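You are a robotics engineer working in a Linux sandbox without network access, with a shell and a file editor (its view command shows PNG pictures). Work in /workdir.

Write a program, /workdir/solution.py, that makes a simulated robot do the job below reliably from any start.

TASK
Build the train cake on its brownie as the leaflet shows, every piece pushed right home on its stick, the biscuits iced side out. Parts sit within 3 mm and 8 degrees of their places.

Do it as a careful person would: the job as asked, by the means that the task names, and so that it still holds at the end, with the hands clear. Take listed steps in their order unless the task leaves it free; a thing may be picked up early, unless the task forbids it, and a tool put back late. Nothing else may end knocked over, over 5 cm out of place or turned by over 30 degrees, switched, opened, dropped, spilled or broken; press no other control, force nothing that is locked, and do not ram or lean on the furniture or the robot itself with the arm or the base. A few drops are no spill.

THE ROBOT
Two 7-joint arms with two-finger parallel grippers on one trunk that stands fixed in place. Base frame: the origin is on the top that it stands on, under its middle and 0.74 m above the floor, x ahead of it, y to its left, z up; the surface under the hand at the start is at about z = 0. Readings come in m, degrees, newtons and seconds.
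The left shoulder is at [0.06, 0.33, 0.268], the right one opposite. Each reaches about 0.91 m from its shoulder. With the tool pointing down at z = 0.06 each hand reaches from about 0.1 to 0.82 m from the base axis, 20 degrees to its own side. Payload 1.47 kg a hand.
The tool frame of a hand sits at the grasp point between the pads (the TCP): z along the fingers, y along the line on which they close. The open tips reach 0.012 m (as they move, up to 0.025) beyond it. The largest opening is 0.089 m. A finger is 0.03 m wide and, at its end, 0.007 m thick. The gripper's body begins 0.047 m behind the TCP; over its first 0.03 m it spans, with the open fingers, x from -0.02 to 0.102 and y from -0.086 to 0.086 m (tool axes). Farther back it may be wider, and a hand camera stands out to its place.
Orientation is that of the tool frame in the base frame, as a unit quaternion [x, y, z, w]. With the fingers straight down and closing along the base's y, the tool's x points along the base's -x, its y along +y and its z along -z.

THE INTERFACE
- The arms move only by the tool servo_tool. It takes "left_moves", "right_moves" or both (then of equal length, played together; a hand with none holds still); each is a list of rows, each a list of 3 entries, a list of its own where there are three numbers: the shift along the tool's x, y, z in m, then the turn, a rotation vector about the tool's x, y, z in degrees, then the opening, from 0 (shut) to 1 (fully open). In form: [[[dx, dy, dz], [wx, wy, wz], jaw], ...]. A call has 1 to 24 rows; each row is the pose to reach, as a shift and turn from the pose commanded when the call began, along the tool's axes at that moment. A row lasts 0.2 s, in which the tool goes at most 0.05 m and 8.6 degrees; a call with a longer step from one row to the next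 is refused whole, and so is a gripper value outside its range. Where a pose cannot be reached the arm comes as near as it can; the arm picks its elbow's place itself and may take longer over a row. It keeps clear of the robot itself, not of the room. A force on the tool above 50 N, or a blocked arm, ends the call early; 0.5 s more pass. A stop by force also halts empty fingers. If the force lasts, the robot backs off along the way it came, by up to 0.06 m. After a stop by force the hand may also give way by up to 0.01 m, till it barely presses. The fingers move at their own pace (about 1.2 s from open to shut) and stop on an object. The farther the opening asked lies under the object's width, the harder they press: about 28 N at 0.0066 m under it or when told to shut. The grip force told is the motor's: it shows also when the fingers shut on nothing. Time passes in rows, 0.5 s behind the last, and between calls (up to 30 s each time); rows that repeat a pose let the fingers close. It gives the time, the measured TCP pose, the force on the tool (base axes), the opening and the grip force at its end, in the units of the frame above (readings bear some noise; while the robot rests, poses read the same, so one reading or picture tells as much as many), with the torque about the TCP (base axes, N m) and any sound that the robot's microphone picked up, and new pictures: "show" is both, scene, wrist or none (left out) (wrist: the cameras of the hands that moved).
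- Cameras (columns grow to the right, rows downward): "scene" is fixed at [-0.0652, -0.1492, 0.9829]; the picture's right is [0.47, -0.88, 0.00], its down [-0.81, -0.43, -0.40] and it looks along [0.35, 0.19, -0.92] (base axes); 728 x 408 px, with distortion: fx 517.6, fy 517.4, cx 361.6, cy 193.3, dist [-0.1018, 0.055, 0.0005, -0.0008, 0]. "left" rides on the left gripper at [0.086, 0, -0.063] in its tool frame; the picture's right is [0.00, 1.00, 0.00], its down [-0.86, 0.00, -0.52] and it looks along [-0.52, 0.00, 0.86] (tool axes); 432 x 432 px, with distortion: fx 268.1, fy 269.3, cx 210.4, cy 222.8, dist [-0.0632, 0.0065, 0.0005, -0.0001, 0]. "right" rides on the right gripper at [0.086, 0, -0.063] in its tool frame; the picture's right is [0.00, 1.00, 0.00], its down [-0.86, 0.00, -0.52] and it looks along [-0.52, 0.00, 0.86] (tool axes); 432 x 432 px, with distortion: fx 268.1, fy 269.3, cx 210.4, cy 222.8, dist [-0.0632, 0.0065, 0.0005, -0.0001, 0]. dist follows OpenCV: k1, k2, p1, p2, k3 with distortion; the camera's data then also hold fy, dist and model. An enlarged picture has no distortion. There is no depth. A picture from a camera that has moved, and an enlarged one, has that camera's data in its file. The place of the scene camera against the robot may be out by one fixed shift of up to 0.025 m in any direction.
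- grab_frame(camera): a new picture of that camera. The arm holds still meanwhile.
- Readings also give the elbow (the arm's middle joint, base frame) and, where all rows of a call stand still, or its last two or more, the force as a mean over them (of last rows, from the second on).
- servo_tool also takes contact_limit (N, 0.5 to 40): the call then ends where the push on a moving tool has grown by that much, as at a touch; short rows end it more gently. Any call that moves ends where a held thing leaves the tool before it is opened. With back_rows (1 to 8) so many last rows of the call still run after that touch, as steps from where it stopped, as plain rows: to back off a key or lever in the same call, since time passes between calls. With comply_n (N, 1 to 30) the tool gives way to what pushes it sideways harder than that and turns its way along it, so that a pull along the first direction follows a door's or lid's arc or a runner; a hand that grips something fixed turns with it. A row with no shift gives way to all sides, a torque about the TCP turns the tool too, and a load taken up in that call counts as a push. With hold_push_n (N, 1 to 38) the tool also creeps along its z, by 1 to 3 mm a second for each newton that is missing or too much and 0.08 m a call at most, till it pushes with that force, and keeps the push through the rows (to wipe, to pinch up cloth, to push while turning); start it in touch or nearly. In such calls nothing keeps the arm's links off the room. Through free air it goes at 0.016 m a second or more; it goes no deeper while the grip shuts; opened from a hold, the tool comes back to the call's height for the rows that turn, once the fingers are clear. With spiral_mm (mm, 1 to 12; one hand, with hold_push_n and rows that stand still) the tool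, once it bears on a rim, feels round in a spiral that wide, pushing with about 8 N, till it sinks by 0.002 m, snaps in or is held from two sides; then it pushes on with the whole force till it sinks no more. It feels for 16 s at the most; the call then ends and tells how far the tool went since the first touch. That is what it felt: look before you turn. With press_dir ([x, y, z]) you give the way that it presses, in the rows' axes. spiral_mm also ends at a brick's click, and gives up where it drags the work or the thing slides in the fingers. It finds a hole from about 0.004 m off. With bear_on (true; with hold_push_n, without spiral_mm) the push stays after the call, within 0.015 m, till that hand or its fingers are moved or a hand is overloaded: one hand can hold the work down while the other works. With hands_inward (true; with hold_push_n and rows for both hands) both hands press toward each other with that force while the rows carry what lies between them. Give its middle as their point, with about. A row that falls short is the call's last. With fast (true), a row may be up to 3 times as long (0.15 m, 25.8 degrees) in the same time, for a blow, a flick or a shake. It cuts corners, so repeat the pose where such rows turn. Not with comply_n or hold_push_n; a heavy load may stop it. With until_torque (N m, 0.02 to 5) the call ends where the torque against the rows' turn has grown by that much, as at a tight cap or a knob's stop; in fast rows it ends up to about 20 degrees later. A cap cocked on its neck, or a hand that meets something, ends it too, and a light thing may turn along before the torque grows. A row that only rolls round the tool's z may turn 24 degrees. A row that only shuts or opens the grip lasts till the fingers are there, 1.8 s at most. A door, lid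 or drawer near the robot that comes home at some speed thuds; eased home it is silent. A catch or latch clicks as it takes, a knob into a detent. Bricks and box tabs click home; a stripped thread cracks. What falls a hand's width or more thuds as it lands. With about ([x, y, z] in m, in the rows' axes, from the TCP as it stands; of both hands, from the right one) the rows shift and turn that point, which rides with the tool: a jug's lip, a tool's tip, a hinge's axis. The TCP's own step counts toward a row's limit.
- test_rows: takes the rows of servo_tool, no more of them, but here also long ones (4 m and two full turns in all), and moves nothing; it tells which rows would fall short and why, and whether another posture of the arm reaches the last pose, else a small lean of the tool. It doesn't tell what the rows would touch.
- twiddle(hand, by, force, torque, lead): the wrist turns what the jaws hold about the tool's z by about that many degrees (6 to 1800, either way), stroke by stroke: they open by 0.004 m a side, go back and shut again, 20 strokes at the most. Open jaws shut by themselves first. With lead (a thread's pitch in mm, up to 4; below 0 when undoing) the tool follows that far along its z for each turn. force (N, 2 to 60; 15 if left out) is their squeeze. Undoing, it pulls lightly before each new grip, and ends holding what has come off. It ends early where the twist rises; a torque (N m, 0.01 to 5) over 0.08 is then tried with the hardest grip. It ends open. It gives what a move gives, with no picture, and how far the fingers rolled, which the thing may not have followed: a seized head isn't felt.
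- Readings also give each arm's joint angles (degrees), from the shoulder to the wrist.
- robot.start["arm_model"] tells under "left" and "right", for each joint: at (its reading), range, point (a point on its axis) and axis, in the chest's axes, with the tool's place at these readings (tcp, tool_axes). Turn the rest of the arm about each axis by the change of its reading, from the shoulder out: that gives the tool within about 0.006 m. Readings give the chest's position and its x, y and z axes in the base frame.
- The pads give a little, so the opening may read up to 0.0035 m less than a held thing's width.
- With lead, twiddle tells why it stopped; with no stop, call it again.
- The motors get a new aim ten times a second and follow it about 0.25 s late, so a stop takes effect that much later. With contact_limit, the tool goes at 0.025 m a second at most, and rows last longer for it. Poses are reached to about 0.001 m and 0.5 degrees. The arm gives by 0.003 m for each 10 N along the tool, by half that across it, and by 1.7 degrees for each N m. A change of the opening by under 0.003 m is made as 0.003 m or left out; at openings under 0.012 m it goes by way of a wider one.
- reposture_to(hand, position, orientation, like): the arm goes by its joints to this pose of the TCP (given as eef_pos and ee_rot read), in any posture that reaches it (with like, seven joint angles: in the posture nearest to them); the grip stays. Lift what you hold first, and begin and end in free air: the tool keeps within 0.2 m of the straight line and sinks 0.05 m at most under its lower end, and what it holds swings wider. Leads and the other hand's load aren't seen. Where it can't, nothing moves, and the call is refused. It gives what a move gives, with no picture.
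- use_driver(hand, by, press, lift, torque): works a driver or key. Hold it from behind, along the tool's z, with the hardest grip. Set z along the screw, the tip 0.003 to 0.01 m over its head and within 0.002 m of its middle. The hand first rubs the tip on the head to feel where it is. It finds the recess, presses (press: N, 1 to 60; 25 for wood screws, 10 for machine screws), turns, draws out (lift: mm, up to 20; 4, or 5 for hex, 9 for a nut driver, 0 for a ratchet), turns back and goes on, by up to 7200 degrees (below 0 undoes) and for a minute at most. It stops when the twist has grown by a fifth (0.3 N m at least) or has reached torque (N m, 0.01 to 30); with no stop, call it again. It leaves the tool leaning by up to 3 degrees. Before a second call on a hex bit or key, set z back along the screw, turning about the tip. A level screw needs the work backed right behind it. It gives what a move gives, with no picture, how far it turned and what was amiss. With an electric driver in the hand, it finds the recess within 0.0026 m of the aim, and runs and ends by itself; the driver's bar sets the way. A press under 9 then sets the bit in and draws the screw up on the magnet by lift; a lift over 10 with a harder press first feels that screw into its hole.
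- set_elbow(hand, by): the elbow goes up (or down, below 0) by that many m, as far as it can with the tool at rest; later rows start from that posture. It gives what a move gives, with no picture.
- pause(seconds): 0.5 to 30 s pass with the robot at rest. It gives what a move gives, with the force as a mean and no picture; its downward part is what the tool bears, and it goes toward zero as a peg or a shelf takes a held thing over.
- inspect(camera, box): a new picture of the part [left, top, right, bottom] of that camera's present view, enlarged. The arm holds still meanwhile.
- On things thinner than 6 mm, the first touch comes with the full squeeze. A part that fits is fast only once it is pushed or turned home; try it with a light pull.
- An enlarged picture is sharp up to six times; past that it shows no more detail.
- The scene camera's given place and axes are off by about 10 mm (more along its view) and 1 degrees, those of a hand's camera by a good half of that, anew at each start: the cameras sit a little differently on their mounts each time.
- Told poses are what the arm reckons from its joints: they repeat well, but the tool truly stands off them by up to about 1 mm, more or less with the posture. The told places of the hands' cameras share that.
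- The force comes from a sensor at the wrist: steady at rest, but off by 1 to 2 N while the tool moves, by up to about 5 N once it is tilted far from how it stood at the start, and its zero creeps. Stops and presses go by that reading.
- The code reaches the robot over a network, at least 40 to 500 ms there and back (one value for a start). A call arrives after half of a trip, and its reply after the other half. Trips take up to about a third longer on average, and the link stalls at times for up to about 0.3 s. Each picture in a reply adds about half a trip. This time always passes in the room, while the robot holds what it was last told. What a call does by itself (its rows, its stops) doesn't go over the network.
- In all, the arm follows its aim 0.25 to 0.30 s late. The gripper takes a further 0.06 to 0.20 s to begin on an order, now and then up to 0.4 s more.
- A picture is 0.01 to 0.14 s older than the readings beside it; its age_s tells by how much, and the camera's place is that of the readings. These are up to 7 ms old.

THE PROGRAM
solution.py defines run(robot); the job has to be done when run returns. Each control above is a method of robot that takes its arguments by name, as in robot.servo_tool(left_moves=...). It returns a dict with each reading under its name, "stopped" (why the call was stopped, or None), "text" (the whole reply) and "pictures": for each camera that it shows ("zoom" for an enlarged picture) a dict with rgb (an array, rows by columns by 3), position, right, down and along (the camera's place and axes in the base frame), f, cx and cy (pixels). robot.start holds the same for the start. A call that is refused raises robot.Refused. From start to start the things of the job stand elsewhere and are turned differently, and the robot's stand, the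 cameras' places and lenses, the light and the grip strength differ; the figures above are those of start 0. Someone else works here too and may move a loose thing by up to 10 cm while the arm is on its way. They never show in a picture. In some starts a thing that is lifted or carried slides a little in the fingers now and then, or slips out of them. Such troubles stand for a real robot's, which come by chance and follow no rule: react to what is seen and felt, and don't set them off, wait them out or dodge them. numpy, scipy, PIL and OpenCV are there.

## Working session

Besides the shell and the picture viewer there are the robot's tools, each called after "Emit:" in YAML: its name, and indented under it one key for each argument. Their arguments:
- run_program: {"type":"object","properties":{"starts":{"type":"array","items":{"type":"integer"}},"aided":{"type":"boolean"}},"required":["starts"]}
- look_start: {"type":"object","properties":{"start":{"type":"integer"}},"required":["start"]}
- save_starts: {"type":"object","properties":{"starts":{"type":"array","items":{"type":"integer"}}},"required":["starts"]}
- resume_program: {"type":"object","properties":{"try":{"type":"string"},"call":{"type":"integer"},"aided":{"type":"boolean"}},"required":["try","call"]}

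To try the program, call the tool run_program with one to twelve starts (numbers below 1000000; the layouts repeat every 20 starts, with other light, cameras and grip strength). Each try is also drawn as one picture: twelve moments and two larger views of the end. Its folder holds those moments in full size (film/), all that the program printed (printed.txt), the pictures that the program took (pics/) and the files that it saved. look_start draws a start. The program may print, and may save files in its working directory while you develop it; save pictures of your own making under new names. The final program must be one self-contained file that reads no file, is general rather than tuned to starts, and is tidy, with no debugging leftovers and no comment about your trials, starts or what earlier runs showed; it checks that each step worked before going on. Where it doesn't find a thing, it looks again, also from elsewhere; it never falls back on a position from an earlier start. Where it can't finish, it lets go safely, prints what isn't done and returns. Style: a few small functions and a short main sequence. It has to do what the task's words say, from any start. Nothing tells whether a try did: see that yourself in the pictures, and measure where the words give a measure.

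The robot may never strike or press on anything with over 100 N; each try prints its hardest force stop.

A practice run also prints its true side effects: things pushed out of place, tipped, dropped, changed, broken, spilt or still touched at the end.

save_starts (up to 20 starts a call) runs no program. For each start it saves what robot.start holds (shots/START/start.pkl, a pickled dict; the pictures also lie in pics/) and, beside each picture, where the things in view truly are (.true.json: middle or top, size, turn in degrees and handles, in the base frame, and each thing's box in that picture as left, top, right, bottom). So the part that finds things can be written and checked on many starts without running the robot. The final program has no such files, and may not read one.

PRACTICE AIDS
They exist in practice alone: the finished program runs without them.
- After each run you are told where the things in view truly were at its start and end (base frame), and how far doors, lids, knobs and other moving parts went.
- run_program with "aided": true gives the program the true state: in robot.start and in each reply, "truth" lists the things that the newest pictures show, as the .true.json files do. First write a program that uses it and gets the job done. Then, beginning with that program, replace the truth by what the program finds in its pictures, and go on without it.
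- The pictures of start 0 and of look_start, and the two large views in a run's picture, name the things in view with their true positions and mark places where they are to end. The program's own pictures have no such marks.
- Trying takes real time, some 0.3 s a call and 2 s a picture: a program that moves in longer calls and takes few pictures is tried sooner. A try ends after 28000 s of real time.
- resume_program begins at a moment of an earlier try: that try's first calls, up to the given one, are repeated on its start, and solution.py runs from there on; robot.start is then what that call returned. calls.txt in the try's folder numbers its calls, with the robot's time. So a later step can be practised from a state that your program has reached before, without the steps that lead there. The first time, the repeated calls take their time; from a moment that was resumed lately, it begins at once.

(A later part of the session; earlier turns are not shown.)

View /workdir/m.png

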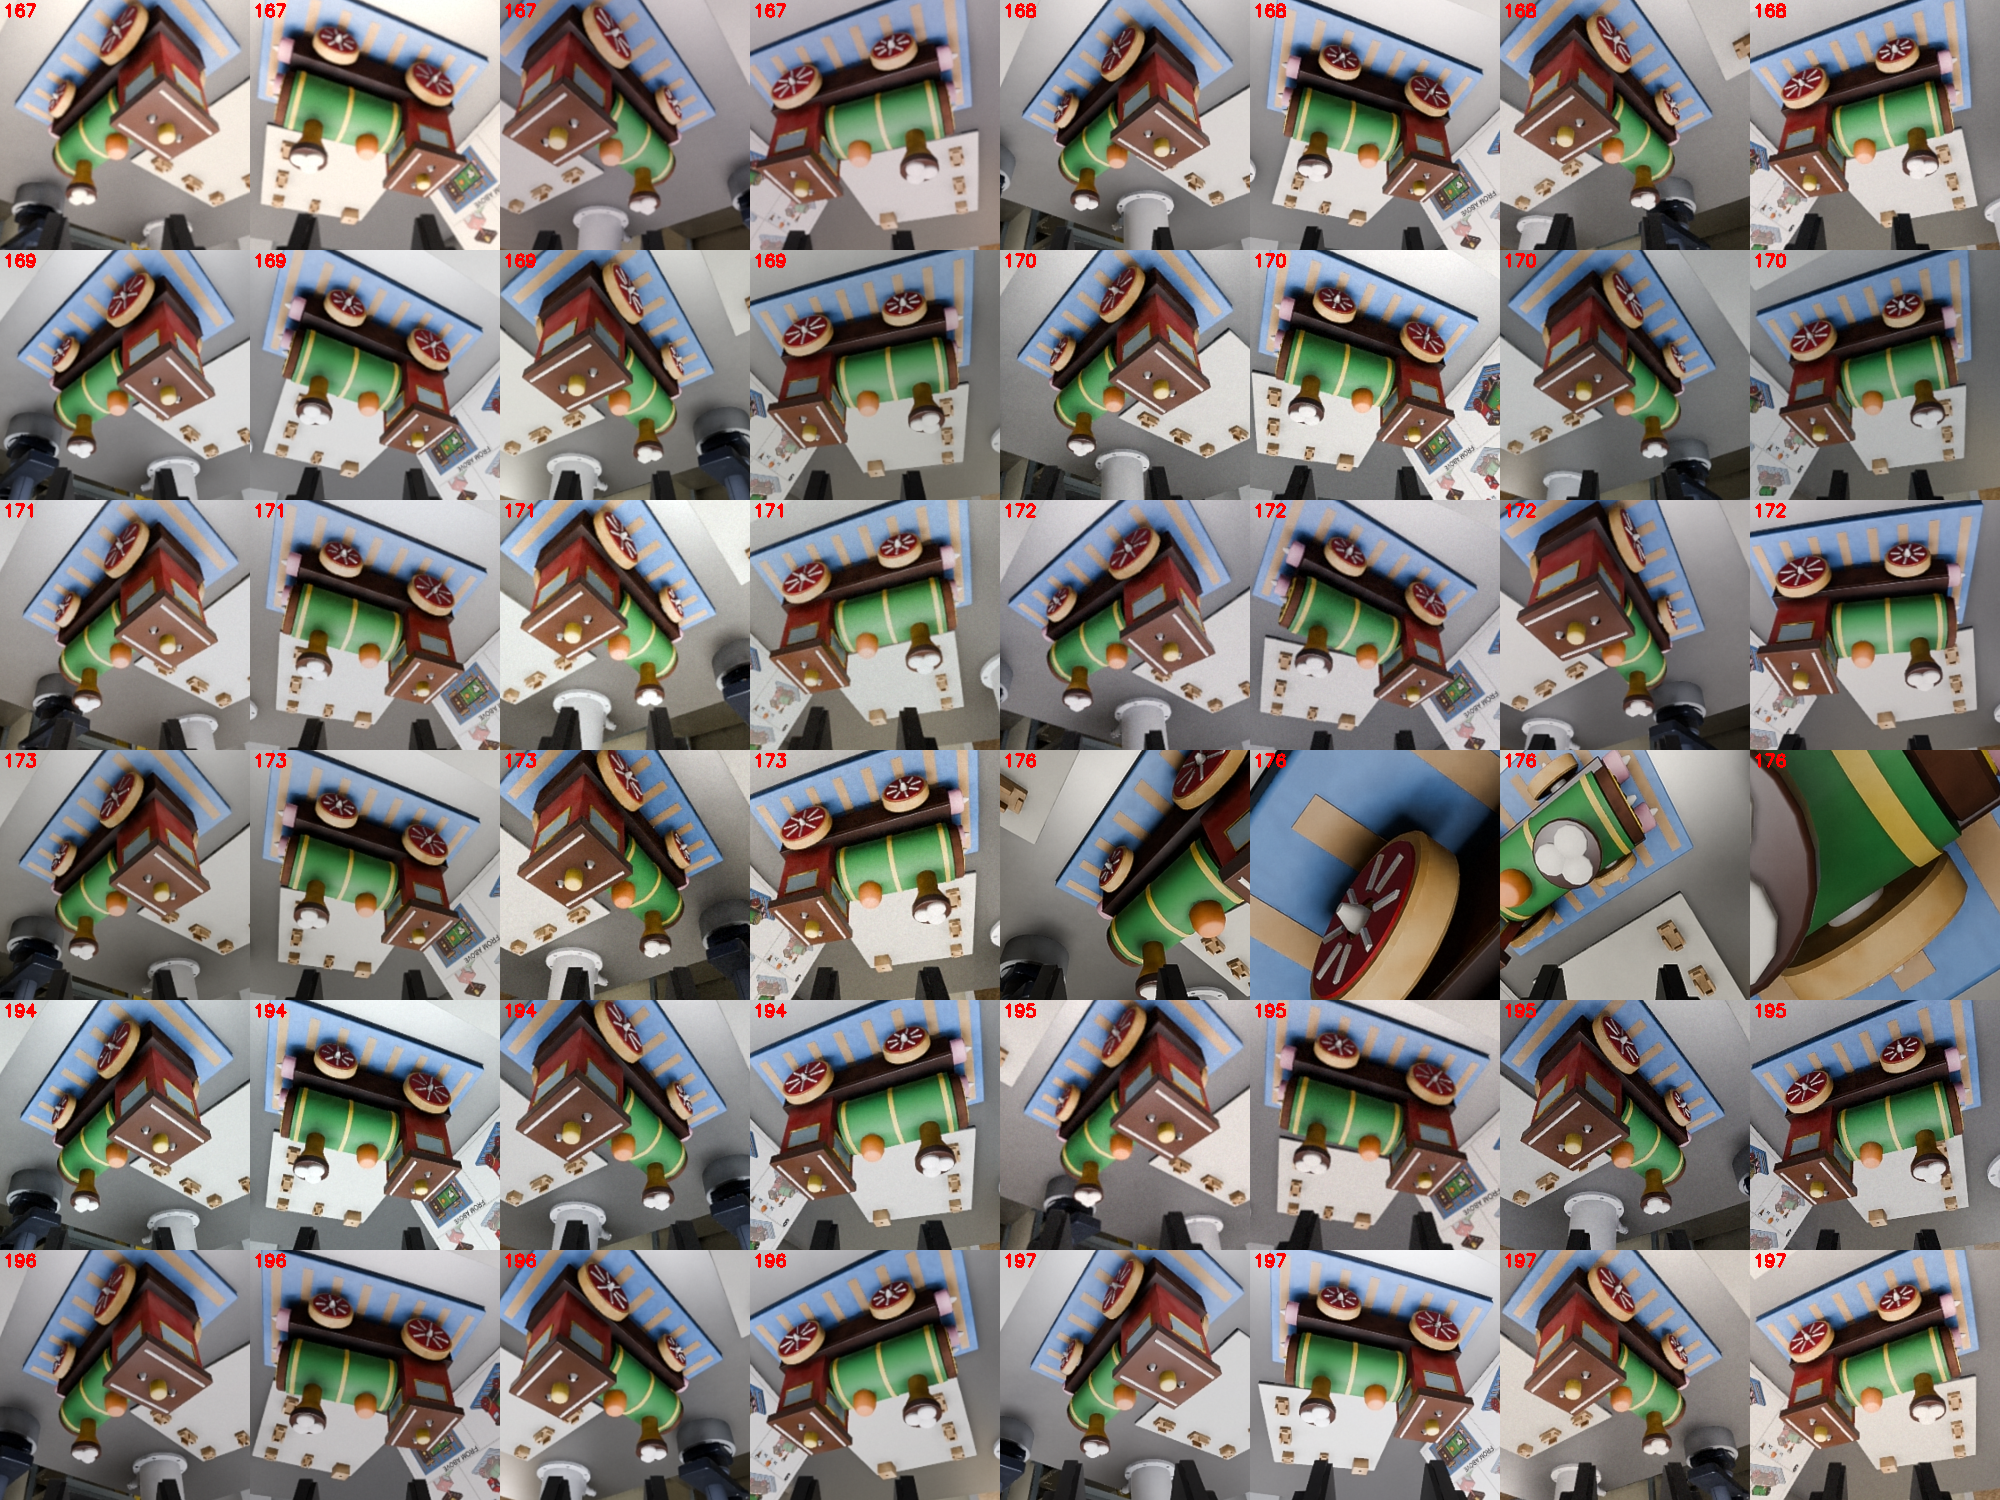

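View /workdir/runs/066_start197/film.png

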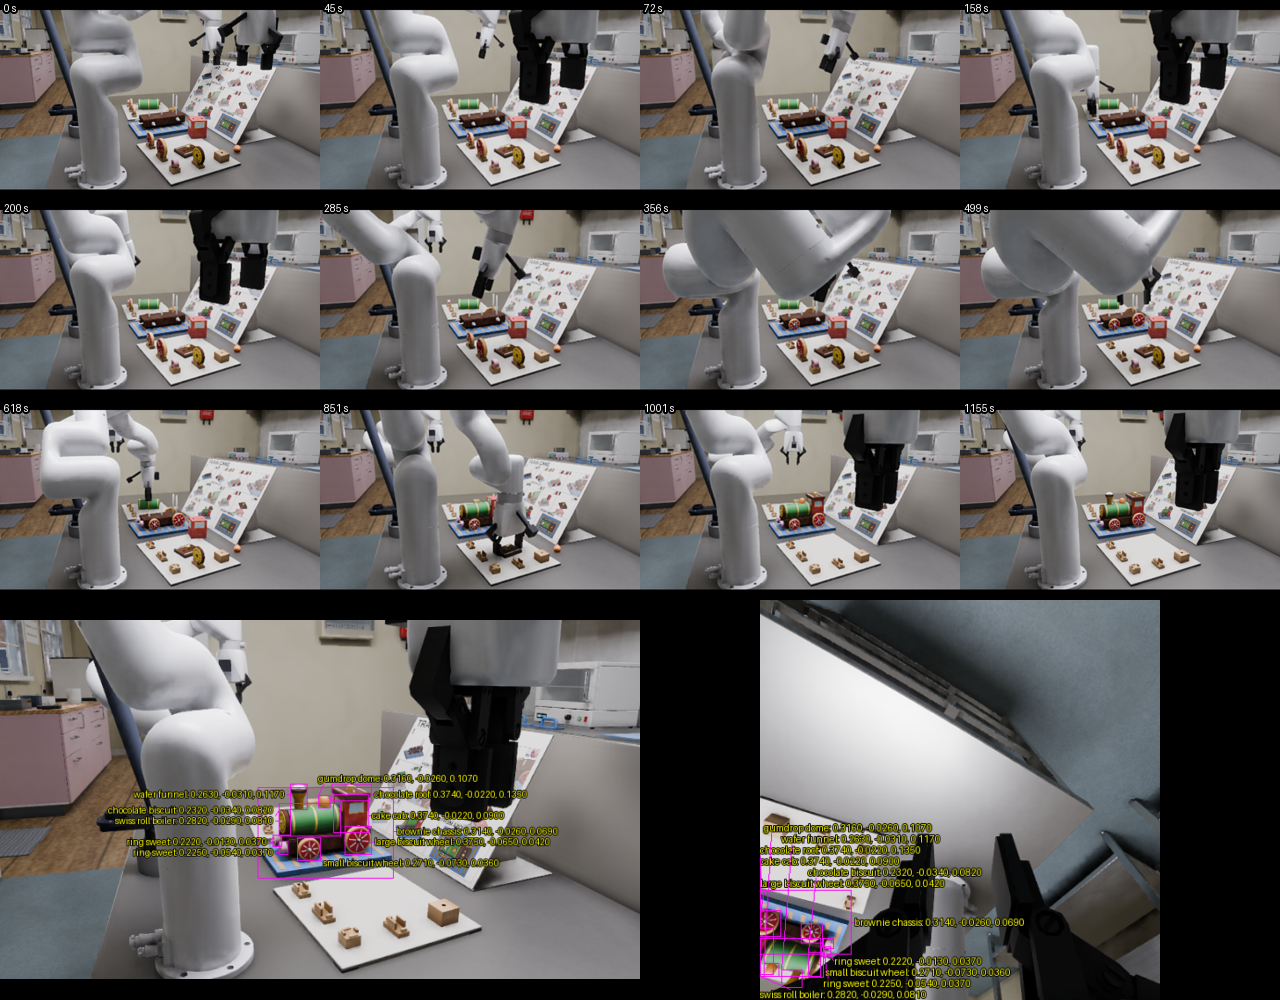

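```bash
cd /workdir && tail -n 22 runs/066_start176/calls.txt | cut -c1-220; echo; cat runs/06[56]_*/calls.txt | sed -E 's/[-0-9.]+//g' | cut -c1-140 | sort | uniq -c | sort -rn | head -20; echo; grep -il "thud\|left the\|leaves\|slip" runs/06[56]_*/calls.txt; echo; tail -n 130 solution.py
```

```text
755 1184.6 s servo_tool
756 1184.8 s grab_frame
757 1188.8 s servo_tool
758 1189.1 s grab_frame
759 1196.4 s inspect
760 1196.8 s inspect
761 1202.0 s servo_tool
762 1202.1 s test_rows
763 1207.5 s servo_tool
764 1207.7 s inspect
765 1208.0 s inspect
766 1208.3 s test_rows
767 1213.9 s servo_tool
768 1215.5 s servo_tool
769 1215.7 s inspect
770 1216.0 s inspect
771 1216.8 s test_rows
772 1218.1 s servo_tool
773 1218.3 s test_rows
774 1219.6 s servo_tool
775 1225.2 s servo_tool
776 1227.2 s servo_tool

   8899   s servo_tool
   4076   s inspect
   1943   s pause
   1921   s test_rows
   1447   s grab_frame


    place = min(piece.kind.alike(seat), key=lambda T: apart(T, piece.T)[1])
    for gap, reach in ((0, 1.5), (0, 4), (4, 4), (8, 4), (12, 4)):
        guess = piece.at(pose(seat[:3, 2] * gap * MM) @ place)
        found, quality = fit(guess, views, others, (0.7, 0.7, 4, 3, 3, 2), np.geomspace(reach, 0.6, 5), seat[:3, :3])
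        finds.append((found, quality * ((inv(seat) @ found.T)[2, 3] > -3 * MM)))
        if finds[-1][1] > 0.85:
            break
    found, quality = max(finds, key=lambda find: find[1])
    if quality < least:
        return np.inf
    piece.T = found.T
    return (inv(seat) @ found.T)[2, 3] / MM


def check_seat(scene, piece, step):
    """How far (mm) a piece stands off its seat: seen from where a hand is, and from better places if in doubt."""
    base, arm = step.base(scene), min(scene.arms, key=lambda arm: apart(arm.T, piece.T)[0])
    sight_base(scene, base, [arm.look(base)])
    gap = standing_off(scene, piece, step, [arm.look(piece)], 0.55)
    if gap > HOME:
        pairs = [(arm.look(base), arm.look(piece)) for arm in scene.circle(piece.centre, 0.25, 2, piece)]
        if not sight_base(scene, base, [wide for wide, _ in pairs]):
            scene.locate(scene.train[0])
            raise Trouble('the brownie has been moved')
        gap = standing_off(scene, piece, step, [close for _, close in pairs], 0.7 if piece.kind is GUMDROP else 0.45)
    return gap


def move_aside(scene, piece):
    """Lays a piece down at a roomy spot, if a hand can take it; tells whether it could."""
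    if plan := choose_laying(scene, piece, taking(scene, piece)):
        pick_up(scene, piece, plan)
        lay_down(scene, plan.arm)
    return plan is not None


def nudge(scene, piece):
    """Pushes a piece into the open with the shut fingers, if they get behind it; tells whether they do."""
    if plan := choose_push(scene, piece):
        arm, (above, behind, end), push = plan
        arm.set_jaw(0)
        come_down(scene, arm, above, piece)
        with contextlib.suppress(Trouble):
            arm.move(behind, end, step=0.005, contact_limit=4)
            piece.T = pose(push) @ piece.T
        arm.move(pose(-0.1 * push) @ arm.aim, lifted(arm.aim, 0.1), step=0.01)
    return plan is not None


def make_way(scene, piece, seat):
    """Frees a piece that no grasp brings to its seat: shifts it, or what lies next to it or to the seat."""
    crowded = piece.centre[None] if choose(scene, seat) else seat.places[:1, :3, 3]
    near = sorted(set(scene.loose) - {piece}, key=lambda thing: thing.distance(crowded)[0])[:1]
    things = [thing for thing in [piece] + near if thing.distance(crowded)[0] < piece.shape.radius + 0.05]
    for shift_it, thing in itertools.product((move_aside, nudge), things):
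        if thing is not piece:
            scene.locate(thing)
        if shift_it(scene, thing):
            return
    raise Trouble(f'the {piece.kind.name} is out of reach')


def bring(scene, piece, step):
    """Puts a piece on its stick or, where no grasp serves for that, makes way for the next try."""
    scene.locate_with_neighbours(piece)
    start = taking(scene, piece)
    for short in sorted(step.shorts, reverse=piece.kind is CAB):  # a deep hold on the cab ends above the boiler
        if plan := choose(scene, start, seating(scene, piece, step, short)):
            pick_up(scene, piece, plan)
            return push_on(scene, plan.arm, step)
    make_way(scene, piece, seating(scene, piece, step))


def mount(scene, piece, step):
    """Works on a step till its piece is seen to be home."""
    for _ in range(12):
        try:
            if piece in scene.loose:
                bring(scene, piece, step)
            if piece in scene.train:
                gap = check_seat(scene, piece, step)
                if gap <= HOME:
                    return
                if gap < np.inf:
                    push_home(scene, piece, step, gap)
                else:
                    scene.train.remove(piece)
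                    scene.loose.append(piece)
        except Trouble as trouble:
            arm, seat = scene.holder(piece), step.base(scene).T @ step.seat
            with contextlib.suppress(Trouble):
                if arm and piece in scene.loose and np.hypot(*(piece.T - seat)[:2, 3]) < 0.025 and not arm.gripping():
                    piece.T = seat
                    leave_on(scene, arm)
            free_hands(scene)
    raise Trouble(f'the {step.name} could not be put on')


def allot(scene):
    """The piece for each step: of two alike, the nearer one."""
    pieces = {}
    for step in STEPS:
        spare = [piece for piece in scene.loose if piece.kind is step.kind and piece not in pieces.values()]
        pieces[step] = min(spare, key=lambda piece: apart(piece.T, scene.train[0].T @ step.seat)[0])
    return pieces


def unseated(scene, pieces):
    """Looks at the train from both sides; gives the steps whose pieces do not seem to be home."""
    brownie = scene.train[0]
    views = [scene.glance(arm, brownie.centre, azimuth, 25, 0.3) for arm in scene.arms for azimuth in (40, 110)]
    sight_base(scene, brownie, views)
    return [step for step, piece in pieces.items() if standing_off(scene, piece, step, views, 0.35) > 2]


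def run(robot):
    scene, todo = Scene(robot), list(STEPS)
    try:
        scene.survey([step.kind for step in STEPS])
        pieces = allot(scene)
        for final in (False, True):
            while todo:
                mount(scene, pieces[todo[0]], todo[0])
                todo.pop(0)
            todo = [] if final else unseated(scene, pieces)
    except Trouble as trouble:
        print(f'Stopped: {trouble}. Not done: {", ".join(step.name for step in todo)}.')
    with contextlib.suppress(Trouble):
        free_hands(scene)
        scene.make_room()
```

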